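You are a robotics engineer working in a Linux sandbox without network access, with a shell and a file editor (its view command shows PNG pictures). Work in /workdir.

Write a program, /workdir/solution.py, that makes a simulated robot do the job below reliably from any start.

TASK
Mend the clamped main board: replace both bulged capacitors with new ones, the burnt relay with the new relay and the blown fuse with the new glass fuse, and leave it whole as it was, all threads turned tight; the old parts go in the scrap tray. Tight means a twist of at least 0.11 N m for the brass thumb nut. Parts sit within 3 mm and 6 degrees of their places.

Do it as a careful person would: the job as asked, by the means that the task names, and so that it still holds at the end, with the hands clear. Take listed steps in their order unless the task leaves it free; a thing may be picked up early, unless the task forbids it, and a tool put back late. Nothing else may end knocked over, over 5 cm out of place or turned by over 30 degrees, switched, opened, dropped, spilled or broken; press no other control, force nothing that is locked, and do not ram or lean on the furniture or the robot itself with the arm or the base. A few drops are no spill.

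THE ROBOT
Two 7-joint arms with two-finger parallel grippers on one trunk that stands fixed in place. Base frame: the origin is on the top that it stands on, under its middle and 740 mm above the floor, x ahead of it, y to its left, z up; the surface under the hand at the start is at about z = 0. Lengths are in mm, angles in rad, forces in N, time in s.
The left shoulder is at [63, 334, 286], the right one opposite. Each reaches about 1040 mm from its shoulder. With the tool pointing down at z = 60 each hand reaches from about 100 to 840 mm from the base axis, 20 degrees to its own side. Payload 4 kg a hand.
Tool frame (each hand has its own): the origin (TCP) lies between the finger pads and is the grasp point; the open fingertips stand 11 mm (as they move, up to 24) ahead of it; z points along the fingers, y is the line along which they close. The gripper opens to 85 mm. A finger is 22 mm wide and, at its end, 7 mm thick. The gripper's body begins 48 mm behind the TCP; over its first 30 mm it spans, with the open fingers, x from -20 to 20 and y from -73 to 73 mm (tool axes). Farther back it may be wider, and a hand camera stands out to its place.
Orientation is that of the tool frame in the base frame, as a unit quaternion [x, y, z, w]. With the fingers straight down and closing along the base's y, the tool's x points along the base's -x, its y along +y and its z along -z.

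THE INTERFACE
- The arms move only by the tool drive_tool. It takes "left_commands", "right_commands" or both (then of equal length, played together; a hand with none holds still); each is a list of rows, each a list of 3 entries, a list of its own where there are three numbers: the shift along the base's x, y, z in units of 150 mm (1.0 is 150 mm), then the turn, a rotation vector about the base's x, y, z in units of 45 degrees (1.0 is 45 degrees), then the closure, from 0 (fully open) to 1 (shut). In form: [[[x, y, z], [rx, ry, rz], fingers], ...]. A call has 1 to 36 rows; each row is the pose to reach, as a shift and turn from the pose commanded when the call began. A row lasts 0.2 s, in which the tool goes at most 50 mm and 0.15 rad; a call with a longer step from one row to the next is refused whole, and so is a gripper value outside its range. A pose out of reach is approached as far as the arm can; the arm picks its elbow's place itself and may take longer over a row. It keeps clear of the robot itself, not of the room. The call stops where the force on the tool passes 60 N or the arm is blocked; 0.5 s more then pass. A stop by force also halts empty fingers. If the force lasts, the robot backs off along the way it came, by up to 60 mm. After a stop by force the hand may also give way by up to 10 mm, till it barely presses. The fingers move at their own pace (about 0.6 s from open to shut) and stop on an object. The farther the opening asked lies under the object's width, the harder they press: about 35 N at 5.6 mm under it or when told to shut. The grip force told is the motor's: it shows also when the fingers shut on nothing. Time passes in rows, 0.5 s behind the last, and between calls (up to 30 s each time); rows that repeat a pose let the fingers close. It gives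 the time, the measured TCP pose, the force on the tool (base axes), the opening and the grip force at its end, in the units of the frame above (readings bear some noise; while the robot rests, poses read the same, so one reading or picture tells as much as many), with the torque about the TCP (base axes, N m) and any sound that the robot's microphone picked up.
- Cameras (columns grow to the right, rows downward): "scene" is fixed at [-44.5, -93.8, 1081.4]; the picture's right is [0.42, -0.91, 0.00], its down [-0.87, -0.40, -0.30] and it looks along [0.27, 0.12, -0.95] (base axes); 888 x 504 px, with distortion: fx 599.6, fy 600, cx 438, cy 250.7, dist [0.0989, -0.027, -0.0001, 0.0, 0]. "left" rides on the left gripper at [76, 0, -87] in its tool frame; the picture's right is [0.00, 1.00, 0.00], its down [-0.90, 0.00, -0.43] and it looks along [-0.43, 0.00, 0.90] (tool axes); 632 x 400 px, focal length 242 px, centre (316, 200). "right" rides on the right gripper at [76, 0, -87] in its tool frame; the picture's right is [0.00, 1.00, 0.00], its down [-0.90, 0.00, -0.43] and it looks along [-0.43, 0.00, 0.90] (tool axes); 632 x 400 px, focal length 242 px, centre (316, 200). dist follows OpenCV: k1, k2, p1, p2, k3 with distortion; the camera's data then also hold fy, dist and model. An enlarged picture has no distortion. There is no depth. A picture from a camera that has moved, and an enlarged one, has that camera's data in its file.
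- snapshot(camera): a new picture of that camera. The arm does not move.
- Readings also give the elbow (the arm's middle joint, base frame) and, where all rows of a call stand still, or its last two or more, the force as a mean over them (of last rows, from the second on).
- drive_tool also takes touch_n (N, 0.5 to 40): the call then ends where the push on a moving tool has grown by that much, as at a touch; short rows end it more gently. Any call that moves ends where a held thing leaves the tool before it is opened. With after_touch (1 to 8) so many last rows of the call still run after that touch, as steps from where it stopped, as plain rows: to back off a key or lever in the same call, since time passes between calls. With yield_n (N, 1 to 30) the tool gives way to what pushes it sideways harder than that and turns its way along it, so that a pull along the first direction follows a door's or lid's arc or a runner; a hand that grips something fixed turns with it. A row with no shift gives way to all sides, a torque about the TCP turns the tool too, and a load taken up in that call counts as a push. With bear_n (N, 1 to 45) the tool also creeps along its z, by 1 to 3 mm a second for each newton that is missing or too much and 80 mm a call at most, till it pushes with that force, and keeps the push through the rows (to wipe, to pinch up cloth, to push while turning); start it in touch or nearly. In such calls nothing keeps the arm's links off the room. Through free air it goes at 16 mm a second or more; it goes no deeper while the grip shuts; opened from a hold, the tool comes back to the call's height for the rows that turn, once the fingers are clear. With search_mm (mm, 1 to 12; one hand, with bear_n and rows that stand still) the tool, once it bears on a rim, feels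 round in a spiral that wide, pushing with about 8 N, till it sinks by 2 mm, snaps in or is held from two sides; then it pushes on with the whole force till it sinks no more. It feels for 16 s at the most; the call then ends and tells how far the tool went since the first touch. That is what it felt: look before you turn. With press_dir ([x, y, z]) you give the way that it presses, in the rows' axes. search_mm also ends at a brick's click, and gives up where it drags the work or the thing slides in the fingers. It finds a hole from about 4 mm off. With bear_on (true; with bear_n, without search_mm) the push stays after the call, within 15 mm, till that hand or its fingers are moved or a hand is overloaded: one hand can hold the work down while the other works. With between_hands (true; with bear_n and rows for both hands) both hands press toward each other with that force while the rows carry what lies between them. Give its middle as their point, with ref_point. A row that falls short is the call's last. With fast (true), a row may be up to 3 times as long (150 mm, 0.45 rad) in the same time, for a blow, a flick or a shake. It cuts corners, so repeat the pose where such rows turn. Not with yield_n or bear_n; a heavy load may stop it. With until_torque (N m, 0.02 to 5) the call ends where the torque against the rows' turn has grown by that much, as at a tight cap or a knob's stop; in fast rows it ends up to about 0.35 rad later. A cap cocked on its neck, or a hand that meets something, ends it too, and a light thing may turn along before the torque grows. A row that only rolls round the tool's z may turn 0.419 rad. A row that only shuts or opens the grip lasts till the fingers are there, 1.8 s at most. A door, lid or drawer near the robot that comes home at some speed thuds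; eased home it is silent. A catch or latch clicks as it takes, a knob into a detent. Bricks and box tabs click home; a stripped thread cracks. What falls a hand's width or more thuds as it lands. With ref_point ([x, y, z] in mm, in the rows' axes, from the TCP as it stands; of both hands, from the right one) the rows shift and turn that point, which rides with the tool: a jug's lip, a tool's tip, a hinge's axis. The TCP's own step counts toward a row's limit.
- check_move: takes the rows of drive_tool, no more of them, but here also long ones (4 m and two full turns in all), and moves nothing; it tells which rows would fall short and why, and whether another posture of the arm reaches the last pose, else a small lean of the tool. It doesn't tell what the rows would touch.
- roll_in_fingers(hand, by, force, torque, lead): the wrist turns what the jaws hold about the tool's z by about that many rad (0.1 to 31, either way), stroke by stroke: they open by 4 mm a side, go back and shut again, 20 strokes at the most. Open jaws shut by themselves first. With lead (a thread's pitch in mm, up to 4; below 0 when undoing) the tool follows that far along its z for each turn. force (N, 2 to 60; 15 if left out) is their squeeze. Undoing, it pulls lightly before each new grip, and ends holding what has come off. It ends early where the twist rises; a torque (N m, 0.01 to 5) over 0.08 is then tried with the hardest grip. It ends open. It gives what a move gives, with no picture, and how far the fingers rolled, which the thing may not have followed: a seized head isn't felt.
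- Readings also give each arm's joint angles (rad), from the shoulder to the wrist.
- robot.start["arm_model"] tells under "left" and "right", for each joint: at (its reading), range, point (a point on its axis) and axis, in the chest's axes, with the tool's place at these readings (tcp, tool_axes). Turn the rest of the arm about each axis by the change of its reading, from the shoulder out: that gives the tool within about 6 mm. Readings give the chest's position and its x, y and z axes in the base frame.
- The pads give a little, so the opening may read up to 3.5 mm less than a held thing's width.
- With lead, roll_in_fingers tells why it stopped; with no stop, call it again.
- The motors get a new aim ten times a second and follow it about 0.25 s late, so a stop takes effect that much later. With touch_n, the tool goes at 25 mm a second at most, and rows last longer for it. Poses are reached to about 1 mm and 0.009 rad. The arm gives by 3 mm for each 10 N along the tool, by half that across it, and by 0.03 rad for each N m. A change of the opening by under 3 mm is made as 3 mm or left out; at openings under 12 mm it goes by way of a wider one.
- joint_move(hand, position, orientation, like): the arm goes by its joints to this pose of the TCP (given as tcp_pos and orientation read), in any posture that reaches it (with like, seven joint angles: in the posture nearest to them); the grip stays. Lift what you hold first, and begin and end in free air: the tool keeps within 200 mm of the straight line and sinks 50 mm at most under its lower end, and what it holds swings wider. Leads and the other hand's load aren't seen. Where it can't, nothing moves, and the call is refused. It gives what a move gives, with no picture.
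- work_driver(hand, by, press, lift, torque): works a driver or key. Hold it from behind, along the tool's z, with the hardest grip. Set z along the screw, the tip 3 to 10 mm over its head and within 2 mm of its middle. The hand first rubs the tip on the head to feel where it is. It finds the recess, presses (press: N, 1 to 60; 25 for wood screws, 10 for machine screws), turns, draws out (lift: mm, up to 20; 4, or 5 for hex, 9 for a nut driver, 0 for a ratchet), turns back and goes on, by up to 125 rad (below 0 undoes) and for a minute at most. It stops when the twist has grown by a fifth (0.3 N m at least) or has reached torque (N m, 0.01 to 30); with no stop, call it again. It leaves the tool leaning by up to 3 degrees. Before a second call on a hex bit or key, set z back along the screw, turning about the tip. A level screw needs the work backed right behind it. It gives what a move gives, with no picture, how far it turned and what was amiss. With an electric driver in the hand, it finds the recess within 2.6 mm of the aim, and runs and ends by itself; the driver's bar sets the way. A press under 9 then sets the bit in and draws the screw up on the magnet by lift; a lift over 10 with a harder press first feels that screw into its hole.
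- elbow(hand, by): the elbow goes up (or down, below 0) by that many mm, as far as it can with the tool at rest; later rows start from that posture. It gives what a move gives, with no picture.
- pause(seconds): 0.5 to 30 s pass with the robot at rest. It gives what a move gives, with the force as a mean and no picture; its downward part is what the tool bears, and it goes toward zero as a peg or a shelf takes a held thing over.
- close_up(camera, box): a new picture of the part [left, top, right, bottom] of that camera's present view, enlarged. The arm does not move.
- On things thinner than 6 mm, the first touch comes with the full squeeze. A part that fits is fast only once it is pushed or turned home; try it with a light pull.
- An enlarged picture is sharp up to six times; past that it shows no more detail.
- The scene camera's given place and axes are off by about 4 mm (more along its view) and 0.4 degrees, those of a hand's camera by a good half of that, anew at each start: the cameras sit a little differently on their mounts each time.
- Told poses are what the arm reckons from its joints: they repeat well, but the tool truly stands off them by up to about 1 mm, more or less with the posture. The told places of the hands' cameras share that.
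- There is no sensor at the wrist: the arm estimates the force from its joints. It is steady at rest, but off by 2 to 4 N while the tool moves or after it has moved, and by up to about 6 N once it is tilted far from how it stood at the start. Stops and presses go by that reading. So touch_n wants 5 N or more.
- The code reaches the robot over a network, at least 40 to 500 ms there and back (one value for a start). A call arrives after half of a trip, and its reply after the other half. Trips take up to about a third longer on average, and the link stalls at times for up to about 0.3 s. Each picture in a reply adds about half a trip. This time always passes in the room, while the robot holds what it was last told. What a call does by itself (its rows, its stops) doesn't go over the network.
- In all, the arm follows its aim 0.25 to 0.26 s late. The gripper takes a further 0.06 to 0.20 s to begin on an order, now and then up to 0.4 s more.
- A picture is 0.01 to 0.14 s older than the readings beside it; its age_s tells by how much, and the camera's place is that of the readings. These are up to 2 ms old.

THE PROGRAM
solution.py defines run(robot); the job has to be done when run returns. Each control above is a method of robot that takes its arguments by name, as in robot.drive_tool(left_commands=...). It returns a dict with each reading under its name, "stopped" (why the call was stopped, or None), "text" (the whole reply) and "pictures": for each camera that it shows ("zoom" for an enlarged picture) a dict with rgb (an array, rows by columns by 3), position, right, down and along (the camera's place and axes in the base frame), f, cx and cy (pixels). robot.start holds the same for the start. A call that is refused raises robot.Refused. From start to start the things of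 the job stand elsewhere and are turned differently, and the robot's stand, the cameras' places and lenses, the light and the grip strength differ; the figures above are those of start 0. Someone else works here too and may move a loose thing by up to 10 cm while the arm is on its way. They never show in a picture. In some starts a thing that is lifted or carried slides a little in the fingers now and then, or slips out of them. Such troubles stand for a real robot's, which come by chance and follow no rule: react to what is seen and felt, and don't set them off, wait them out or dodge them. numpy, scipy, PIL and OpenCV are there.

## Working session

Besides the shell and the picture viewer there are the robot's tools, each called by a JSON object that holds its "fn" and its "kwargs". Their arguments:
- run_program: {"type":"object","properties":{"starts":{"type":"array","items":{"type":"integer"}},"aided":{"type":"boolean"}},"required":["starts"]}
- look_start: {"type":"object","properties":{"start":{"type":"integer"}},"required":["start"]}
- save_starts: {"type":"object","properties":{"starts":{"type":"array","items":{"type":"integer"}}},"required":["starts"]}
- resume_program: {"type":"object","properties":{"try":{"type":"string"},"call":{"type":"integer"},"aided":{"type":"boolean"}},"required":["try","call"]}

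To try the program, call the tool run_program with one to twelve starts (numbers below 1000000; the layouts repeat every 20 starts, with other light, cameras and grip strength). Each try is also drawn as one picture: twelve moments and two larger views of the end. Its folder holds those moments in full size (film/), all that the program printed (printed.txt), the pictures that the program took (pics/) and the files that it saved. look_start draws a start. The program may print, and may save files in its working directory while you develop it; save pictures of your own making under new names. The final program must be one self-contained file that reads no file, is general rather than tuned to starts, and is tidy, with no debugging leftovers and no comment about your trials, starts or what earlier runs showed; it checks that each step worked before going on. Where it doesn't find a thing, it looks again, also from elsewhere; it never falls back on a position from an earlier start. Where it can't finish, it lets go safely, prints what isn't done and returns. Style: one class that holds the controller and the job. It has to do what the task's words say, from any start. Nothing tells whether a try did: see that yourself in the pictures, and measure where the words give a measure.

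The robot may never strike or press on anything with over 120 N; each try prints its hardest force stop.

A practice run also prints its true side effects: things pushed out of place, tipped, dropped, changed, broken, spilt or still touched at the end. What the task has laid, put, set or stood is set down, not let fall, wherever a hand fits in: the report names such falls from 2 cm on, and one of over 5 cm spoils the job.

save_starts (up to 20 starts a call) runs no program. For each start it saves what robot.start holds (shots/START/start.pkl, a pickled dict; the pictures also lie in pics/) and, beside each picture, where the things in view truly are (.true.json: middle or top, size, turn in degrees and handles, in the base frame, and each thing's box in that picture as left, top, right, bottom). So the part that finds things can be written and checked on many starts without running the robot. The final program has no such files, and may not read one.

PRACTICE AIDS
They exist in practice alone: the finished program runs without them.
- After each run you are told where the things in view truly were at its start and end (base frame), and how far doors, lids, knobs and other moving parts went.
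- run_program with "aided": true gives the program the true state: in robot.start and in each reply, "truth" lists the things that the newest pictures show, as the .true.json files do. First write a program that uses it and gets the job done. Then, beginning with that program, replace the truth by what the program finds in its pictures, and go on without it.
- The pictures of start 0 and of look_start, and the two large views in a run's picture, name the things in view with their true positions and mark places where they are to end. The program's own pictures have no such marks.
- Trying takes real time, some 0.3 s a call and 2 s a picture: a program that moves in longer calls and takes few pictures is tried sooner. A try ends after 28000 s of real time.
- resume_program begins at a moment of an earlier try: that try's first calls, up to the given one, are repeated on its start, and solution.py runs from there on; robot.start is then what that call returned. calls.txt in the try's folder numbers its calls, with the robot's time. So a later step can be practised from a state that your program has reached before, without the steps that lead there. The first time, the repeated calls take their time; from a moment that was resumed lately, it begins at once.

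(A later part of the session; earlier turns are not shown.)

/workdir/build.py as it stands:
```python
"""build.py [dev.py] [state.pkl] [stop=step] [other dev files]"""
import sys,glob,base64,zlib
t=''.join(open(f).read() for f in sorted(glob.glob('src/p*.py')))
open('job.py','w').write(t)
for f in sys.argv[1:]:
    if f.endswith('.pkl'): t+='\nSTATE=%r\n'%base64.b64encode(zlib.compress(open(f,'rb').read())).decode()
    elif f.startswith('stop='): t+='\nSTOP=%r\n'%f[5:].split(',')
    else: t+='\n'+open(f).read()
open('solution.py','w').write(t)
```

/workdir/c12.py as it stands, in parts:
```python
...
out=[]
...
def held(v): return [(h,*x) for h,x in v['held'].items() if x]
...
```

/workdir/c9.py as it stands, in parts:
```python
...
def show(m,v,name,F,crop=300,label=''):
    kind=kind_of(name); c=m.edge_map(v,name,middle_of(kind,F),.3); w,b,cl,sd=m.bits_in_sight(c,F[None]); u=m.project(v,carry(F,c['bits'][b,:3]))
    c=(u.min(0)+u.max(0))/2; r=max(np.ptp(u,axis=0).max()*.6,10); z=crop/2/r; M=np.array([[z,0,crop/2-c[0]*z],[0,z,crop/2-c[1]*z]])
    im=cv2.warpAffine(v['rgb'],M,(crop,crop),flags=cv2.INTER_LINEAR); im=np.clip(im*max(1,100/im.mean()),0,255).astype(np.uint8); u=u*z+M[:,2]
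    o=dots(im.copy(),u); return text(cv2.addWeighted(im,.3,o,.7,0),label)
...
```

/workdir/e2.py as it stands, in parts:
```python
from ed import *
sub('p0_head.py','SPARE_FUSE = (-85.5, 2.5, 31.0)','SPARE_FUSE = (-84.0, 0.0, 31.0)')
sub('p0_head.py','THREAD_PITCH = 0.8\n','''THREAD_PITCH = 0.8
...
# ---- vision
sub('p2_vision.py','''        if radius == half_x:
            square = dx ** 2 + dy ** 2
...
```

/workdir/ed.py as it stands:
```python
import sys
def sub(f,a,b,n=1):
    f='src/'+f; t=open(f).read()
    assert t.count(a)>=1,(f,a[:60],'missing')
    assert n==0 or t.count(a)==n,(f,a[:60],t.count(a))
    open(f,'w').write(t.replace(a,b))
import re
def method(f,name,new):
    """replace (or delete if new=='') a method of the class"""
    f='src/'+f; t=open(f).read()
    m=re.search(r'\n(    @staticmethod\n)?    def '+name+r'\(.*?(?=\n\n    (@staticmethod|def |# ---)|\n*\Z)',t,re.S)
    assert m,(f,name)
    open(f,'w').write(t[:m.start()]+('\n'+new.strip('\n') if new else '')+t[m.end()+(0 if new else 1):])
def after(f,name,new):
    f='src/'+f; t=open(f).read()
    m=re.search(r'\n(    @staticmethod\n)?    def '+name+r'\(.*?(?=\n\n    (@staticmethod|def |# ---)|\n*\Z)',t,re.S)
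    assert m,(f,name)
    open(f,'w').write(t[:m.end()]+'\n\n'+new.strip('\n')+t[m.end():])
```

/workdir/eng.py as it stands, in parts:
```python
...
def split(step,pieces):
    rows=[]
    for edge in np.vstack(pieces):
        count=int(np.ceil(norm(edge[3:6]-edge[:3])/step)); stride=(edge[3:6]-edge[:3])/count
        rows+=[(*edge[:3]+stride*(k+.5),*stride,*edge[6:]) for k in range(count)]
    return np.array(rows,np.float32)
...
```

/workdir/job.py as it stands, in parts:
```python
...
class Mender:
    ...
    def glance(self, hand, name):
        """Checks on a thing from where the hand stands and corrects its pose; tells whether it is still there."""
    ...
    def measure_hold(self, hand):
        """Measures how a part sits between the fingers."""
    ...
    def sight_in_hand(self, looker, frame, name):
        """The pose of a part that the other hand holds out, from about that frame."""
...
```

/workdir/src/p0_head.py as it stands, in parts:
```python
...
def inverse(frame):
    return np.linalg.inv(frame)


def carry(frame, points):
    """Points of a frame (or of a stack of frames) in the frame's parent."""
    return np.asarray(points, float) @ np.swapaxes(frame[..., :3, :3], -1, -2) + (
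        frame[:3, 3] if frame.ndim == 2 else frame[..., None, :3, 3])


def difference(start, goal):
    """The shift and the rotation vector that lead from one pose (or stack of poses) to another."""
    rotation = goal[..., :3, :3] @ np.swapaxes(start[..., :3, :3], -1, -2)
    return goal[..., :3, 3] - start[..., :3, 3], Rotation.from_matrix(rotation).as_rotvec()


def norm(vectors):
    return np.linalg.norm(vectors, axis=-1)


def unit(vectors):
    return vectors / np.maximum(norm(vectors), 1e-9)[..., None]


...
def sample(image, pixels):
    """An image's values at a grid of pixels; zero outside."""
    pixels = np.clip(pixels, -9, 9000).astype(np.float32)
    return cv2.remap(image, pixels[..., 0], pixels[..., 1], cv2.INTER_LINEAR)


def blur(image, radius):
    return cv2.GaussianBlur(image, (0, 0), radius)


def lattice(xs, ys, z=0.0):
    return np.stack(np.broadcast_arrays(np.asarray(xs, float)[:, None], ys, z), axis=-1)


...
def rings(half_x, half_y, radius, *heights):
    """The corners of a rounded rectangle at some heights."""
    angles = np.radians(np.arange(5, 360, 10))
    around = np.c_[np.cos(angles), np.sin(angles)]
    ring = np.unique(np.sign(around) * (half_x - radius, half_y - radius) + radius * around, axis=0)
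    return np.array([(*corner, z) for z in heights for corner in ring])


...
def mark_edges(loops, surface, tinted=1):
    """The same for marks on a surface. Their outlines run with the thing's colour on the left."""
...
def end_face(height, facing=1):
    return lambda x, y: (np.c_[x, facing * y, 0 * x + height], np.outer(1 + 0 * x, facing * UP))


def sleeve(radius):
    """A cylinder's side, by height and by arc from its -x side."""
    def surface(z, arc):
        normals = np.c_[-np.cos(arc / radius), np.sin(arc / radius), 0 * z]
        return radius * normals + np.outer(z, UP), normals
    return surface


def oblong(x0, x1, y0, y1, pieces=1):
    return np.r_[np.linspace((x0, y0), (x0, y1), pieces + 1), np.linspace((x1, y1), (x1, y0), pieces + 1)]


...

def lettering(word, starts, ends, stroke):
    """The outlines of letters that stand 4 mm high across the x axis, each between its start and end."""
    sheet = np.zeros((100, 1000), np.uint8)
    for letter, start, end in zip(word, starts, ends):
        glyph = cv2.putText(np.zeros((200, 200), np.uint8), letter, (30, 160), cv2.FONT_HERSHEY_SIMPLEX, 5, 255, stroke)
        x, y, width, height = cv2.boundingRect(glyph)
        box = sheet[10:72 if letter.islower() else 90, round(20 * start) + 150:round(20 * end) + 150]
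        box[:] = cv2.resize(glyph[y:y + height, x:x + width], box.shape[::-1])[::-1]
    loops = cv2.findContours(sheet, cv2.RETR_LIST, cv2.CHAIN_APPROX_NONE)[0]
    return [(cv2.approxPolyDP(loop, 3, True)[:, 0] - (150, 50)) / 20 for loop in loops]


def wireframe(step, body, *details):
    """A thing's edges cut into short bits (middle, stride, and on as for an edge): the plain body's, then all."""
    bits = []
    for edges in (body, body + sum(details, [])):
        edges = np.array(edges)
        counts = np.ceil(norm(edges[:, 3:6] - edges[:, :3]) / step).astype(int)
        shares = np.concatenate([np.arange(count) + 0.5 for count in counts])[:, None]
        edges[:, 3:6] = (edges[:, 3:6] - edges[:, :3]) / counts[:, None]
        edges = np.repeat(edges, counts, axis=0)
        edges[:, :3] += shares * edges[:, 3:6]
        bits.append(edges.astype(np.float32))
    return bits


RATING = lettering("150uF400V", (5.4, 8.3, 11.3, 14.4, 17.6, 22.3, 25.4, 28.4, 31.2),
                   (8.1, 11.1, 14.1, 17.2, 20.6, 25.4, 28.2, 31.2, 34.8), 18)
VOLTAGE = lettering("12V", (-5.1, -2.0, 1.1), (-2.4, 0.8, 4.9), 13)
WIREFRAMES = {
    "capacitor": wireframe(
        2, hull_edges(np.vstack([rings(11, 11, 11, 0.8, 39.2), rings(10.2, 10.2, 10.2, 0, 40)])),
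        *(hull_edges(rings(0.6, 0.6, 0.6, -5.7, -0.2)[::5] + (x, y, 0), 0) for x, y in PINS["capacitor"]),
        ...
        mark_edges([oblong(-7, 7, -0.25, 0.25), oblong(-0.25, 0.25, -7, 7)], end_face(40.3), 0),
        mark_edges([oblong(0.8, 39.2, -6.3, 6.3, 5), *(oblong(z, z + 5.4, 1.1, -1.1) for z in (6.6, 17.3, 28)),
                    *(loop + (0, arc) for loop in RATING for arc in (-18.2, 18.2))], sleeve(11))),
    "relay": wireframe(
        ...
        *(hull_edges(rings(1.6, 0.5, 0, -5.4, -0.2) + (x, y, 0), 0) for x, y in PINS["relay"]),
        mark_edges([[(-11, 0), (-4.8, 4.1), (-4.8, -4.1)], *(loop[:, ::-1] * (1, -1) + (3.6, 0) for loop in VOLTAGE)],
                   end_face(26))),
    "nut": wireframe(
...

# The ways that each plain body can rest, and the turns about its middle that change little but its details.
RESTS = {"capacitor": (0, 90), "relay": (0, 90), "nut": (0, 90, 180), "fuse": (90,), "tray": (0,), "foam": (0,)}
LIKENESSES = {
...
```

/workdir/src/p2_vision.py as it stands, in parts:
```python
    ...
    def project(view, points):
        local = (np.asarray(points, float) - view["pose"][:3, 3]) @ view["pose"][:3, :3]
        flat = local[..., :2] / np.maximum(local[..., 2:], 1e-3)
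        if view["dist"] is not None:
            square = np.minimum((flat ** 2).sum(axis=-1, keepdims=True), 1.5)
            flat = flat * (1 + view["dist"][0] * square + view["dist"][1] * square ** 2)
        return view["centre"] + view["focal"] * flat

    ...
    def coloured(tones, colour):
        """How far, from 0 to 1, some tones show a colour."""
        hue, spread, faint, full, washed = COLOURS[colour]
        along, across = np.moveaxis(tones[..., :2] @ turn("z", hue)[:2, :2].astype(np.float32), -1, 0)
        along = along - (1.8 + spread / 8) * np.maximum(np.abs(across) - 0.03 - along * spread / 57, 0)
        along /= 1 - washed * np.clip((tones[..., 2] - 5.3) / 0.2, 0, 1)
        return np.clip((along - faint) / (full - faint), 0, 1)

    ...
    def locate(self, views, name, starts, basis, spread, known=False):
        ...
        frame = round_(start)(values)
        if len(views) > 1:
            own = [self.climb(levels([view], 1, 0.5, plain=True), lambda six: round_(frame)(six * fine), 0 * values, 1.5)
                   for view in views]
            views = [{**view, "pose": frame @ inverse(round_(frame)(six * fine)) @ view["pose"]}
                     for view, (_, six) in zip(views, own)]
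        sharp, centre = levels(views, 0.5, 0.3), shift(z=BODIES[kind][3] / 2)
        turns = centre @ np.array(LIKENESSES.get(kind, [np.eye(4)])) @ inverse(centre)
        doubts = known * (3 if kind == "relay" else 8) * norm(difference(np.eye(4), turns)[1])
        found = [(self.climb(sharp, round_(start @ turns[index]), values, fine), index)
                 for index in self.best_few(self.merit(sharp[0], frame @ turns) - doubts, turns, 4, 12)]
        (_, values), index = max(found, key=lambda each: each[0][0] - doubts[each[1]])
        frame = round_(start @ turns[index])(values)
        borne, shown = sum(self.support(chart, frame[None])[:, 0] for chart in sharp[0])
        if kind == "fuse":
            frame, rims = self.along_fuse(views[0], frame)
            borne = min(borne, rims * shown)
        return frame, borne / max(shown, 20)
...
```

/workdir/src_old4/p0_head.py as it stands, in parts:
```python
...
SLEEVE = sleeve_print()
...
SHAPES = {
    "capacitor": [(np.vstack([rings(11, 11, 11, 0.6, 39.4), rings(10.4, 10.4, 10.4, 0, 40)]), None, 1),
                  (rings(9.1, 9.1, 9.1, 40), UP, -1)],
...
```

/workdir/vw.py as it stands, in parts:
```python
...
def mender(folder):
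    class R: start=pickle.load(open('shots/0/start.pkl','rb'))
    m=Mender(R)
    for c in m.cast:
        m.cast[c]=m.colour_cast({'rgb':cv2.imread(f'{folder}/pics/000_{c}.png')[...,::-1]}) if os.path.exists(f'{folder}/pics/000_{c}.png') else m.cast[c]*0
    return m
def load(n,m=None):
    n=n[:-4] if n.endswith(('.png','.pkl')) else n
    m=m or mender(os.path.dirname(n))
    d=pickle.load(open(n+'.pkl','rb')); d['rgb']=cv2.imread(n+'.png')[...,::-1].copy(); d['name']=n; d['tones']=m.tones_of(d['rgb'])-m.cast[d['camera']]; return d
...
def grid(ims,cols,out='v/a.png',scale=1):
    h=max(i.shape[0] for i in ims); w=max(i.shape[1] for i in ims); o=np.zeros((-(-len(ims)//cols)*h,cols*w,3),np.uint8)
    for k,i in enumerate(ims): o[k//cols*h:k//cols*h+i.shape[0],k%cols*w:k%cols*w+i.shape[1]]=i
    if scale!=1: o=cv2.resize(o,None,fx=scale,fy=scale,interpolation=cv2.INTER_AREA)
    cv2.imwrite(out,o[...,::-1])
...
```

View /workdir/v/a.png

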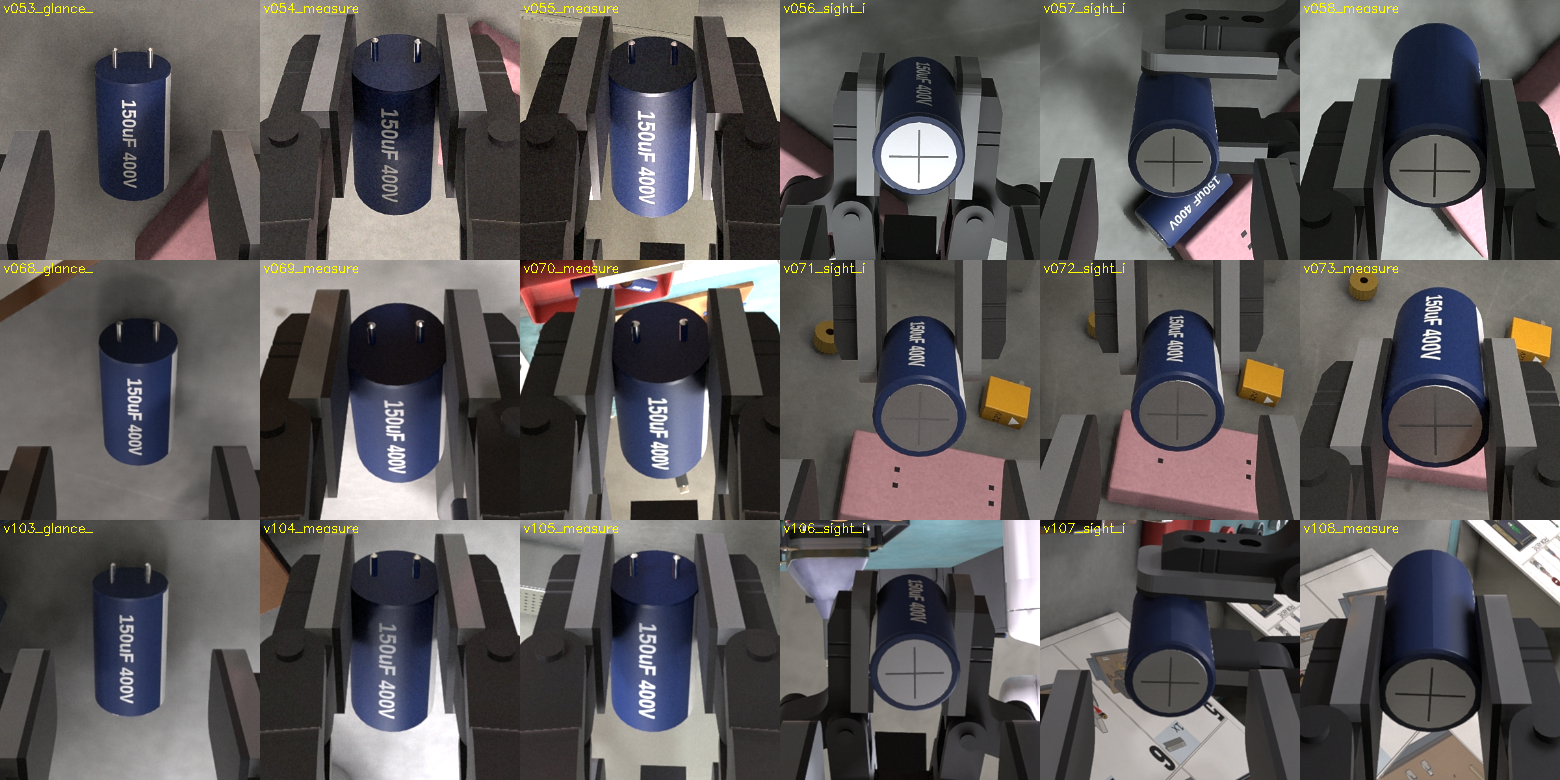

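```bash
cd /workdir && cat > e1.py <<'E'
from ed import *
import re
t=open('src/p0_head.py').read()
a=t.index('def lettering('); b=t.index('def wireframe('); t=t[:a]+t[b:]
a=t.index('RATING = lettering'); b=t.index('WIREFRAMES = {'); t=t[:a]+t[b:]
a=t.index('def wireframe('); t=t[:a]+'''def patches(surface, us, vs, white):
    """Points of a surface, their normals and how much white print each has."""
    u, v, _ = lattice(us, vs).reshape(-1, 3).T
    return np.c_[(*surface(u, v), white(u, v))]


'''+t[a:]
open('src/p0_head.py','w').write(t)
sub('p0_head.py','''        mark_edges([oblong(0.8, 39.2, -6.3, 6.3, 5), *(oblong(z, z + 5.4, 1.1, -1.1) for z in (6.6, 17.3, 28)),
                    *(loop + (0, arc) for loop in RATING for arc in (-18.2, 18.2))], sleeve(11))),''',
'''        mark_edges([oblong(0.8, 39.2, -6.3, 6.3, 5)], sleeve(11))),''')
sub('p0_head.py','rings(11, 11, 11, 0.8, 39.2), rings(10.2, 10.2, 10.2, 0, 40)','rings(11, 11, 11, 0.6, 39.4), rings(10.4, 10.4, 10.4, 0, 40)')
sub('p0_head.py','''        mark_edges([[(-11, 0), (-4.8, 4.1), (-4.8, -4.1)], *(loop[:, ::-1] * (1, -1) + (3.6, 0) for loop in VOLTAGE)],
                   end_face(26))),''','''        mark_edges([[(-11, 0), (-4.8, 4.1), (-4.8, -4.1)]], end_face(26))),''')
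sub('p0_head.py','''
# The ways that each plain''','''SLEEVE = patches(sleeve(11), np.arange(7, 34, 3), np.arange(-34, 35), lambda _, arc: np.interp(
    np.abs(arc), (0, 2, 5.5, 7, 15.5, 17, 19.4, 21), (0.6, 1, 1, 0, 0, 0.45, 0.45, 0)))  # the stripe and the rating

# The ways that each plain''')
after('p2_vision.py','merit','''
    def misprint(self, view, frames):
        """For each frame of a capacitor: how badly the white print on its sleeve suits the view."""
        blue, red = self.coloured(view["tones"], "capacitor"), view["tones"][..., 0] + view["tones"][..., 2]
        points, normals = carry(frames, SLEEVE[:, :3]), SLEEVE[:, 3:6] @ frames[:, :3, :3].swapaxes(1, 2)
        sight, pixels = view["pose"][:3, 3] - points, self.project(view, points)
        facing = np.clip((normals * unit(sight)).sum(axis=2) - 0.2, 0, 0.4)
        weights = facing[0] * sample(blue, pixels[:1])[0] + 1e-9
        white = np.clip(2 * (red - weights @ sample(red, pixels[:1])[0] / weights.sum()) - 0.9, 0, 1) * (1 - blue)
        seen = sample(blur(white.astype(np.float32), 0.8 * view["focal"][0] / norm(sight[0, 0])), pixels)
        return 2.5 * (facing * (seen - SLEEVE[:, 6]) ** 2).sum(axis=1)
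''')
sub('p2_vision.py','''        doubts = known * (3 if kind == "relay" else 8) * norm(difference(np.eye(4), turns)[1])
''','''        doubts = known * np.minimum((norm(difference(np.eye(4), turns)[1]) / 0.25) ** 2, 9 if kind == "relay" else 25)
        if kind == "capacitor" and name not in self.worn:
            doubts += sum(self.misprint(view, frame @ turns) for view in views)
''')
E
python3 e1.py && python3 build.py && cat > c16.py <<'E'
from c14 import *
class U(T):
    def misprint(s,v,F): r=super().misprint(v,F); s.mp=r; return r
job.SEEN=.1
for s,tag in ((302,'first'),(303,'second'),(309,'second'),(301,'first'),(310,'first')):
    R=f'runs/016_start{s}'; fs=sorted(glob.glob(f'{R}/v*{tag}_new*.png')); k=[i for i,f in enumerate(fs) if 'sight' in f][0]
    for f in fs[k-3:k+4]:
        m=mender(R); m.__class__=U; v=m.v=load(f,m); c=v['camera']; Tl=v['tool'][c]; n=tag+' new capacitor'; t=time.time()
        if 'glance' in f: m.things=dict(v['things']); F=m.things[n]; m.glance(c,n); G=m.things[n]
        else:
            h,_,g=held(v)[0]; F=v['tool'][h]@g
            if h==c: m.held[h]=n,g; m.measure_hold(h); G=Tl@m.held[h][1]
            else: G=m.sight_in_hand(c,F,n)
        w,r=difference(np.eye(4),inverse(F)@G); print(s,f.split('/')[-1][:10],'%.1fs'%(time.time()-t),w,np.degrees(r).round(),'%.2f'%m.share,'mp',m.mp[[0,30,60,90]].round(),'best',m.mp[:120].argmin()*3,m.mp.min().round(),flush=True)
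        out.append(show(m,v,n,G,200,f'{s} {m.share:.2f}'))
grid(out,7)
E
OMP_NUM_THREADS=1 python3 c16.py
```

```text
302 v053_glanc 1.2s [-0.24  0.01  0.  ] [-0. -1.  3.] 0.60 mp [ 3. 76. 18. 15.] best 3 3.0
302 v054_measu 0.9s [-0.34  0.88  0.06] [-0.  0.  2.] 0.32 mp [ 3. 70.  6. 11.] best 357 3.0
302 v055_measu 1.1s [-0.07  0.27  0.1 ] [ 0. -0.  1.] 0.32 mp [ 4. 66. 10. 15.] best 189 4.0
302 v056_sight 0.9s [-0.15 -1.7  -0.61] [-1.  0. -0.] 0.49 mp [ 0.  4.  3. 30.] best 168 0.0
302 v057_sight 1.0s [-2.1  -1.55 -1.07] [-2.  2. -1.] 0.48 mp [ 5.  6. 41.  6.] best 357 2.0
302 v058_measu 1.0s [-0.65 -2.05 -1.48] [-5. -0. -2.] 0.32 mp [ 7. 86.  7.  0.] best 267 0.0
303 v068_glanc 0.9s [-0.12 -0.05 -0.16] [-0. -0.  3.] 0.56 mp [ 3. 70. 15. 16.] best 0 3.0
303 v069_measu 1.1s [1.43 0.39 1.4 ] [-0. -1. -4.] 0.35 mp [ 3. 47.  3.  9.] best 354 2.0
303 v070_measu 1.2s [-0.69  1.23  1.32] [ 0. -0.  1.] 0.34 mp [ 1. 48.  5.  7.] best 0 1.0
303 v071_sight 1.4s [ 0.79  2.91 -0.94] [ 1. -2. -3.] 0.45 mp [ 2. 33.  4.  9.] best 357 2.0
303 v072_sight 1.4s [-0.18  2.3  -3.02] [-3.  0. -3.] 0.45 mp [ 2. 37.  4. 10.] best 357 2.0
303 v073_measu 1.3s [ 0.28 -0.61 -0.12] [-1.  0.  1.] 0.29 mp [ 2. 49.  7. 10.] best 189 2.0
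309 v103_glanc 1.4s [-0.5   0.21 -0.63] [0. 0. 3.] 0.56 mp [ 5. 73. 23. 20.] best 3 4.0
309 v104_measu 1.3s [-1.14  1.53  0.95] [ 1.  1. -3.] 0.28 mp [ 8. 70.  6. 14.] best 186 3.0
309 v105_measu 1.4s [ 0.4   0.72 -0.33] [ 0. -0. -3.] 0.28 mp [12. 69.  4. 14.] best 183 3.0
309 v106_sight 1.6s [ 1.42 -1.76 -1.71] [-1.  0.  0.] 0.46 mp [ 2.  8.  6. 29.] best 168 1.0
309 v107_sight 1.6s [-0.13 -1.12 -1.47] [-1.  1.  1.] 0.45 mp [ 5.  6. 54.  6.] best 0 3.0
309 v108_measu 1.5s [-0.63 -0.82 -0.97] [-2.  0. -2.] 0.29 mp [ 7. 84.  7.  0.] best 261 0.0
301 v057_glanc 1.5s [-0.39 -0.04  0.16] [-0.  0.  3.] 0.54 mp [ 4. 74. 22. 20.] best 3 3.0
301 v058_measu 1.4s [-0.56  0.12 -0.08] [-1.  0.  3.] 0.32 mp [ 3. 71. 12. 12.] best 0 3.0
301 v059_measu 1.1s [1.86 1.38 3.43] [  1.   0. -15.] 0.22 mp [15. 64.  5. 19.] best 180 5.0
301 v060_sight 1.2s [0.6  1.23 0.35] [-1. -0.  2.] 0.49 mp [ 1. 36.  3.  7.] best 357 1.0
301 v061_sight 1.2s [2.3  1.94 0.03] [-1. -2. -0.] 0.47 mp [ 2. 41. 16. 14.] best 0 2.0
301 v062_measu 1.0s [-0.2  -0.57  0.34] [-1.  1. -1.] 0.34 mp [ 1. 57.  7.  9.] best 189 1.0
301 v063_measu 1.1s [-0.86 -0.36 -2.28] [-3. -0.  1.] 0.28 mp [ 1. 56.  6.  9.] best 189 1.0
310 v056_glanc 1.0s [-0.62 -0.03 -0.38] [-0. -0.  3.] 0.57 mp [ 3. 75. 18. 13.] best 3 3.0
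310 v057_measu 1.1s [0.58 1.16 0.22] [ 0. -0. -4.] 0.27 mp [ 9. 71.  2.  9.] best 351 1.0
310 v058_measu 1.2s [-1.12  0.56  1.9 ] [-0.  0. -2.] 0.30 mp [ 4. 71.  6. 10.] best 186 2.0
310 v059_sight 1.3s [ 0.61 -3.4  -3.92] [-2. -1. -2.] 0.51 mp [ 1. 32.  4.  7.] best 189 1.0
310 v060_sight 1.2s [ 0.8  -3.19 -4.51] [-2. -1. -1.] 0.51 mp [ 1. 39.  5.  8.] best 189 1.0
310 v061_measu 1.3s [ 0.12 -0.82 -0.81] [-3. -0.  0.] 0.31 mp [ 2. 56.  8. 10.] best 189 1.0
310 v062_measu 1.3s [-0.22  0.47 -0.64] [  0.   0. -10.] 0.35 mp [ 8. 56.  2.  9.] best 348 1.0
```

```bash
cd /workdir && ls && wc -l src/*.py
```

```text
base.py
build.py
c1.py
c10.py
c11.py
c12.py
c13.py
c14.py
c15.py
c16.py
c2.py
c3.py
c4.py
c5.py
c6.py
c7.py
c8.py
c9.py
d1.py
d2.py
d3.py
d4.py
d5.py
dbg.py
dev.py
e1.py
e2.py
e3.py
e4.py
e5.py
e6.py
e7.py
e8.py
ed.py
eng.py
fake.py
flag.py
job.py
kin.py
lay.py
layouts.py
lg.py
mont.py
o1.txt
o2.txt
ortho.py
pics
pr.py
runs
shots
solution.py
src
src_old4
st.py
start0
summ.py
summ2.py
t1.py
t2.py
t3.py
v
vw.py
   339 src/p0_head.py
   455 src/p1_motion.py
   375 src/p2_vision.py
   220 src/p2x_finding.py
   340 src/p3_handling.py
   335 src/p4_job.py
  2064 total
```

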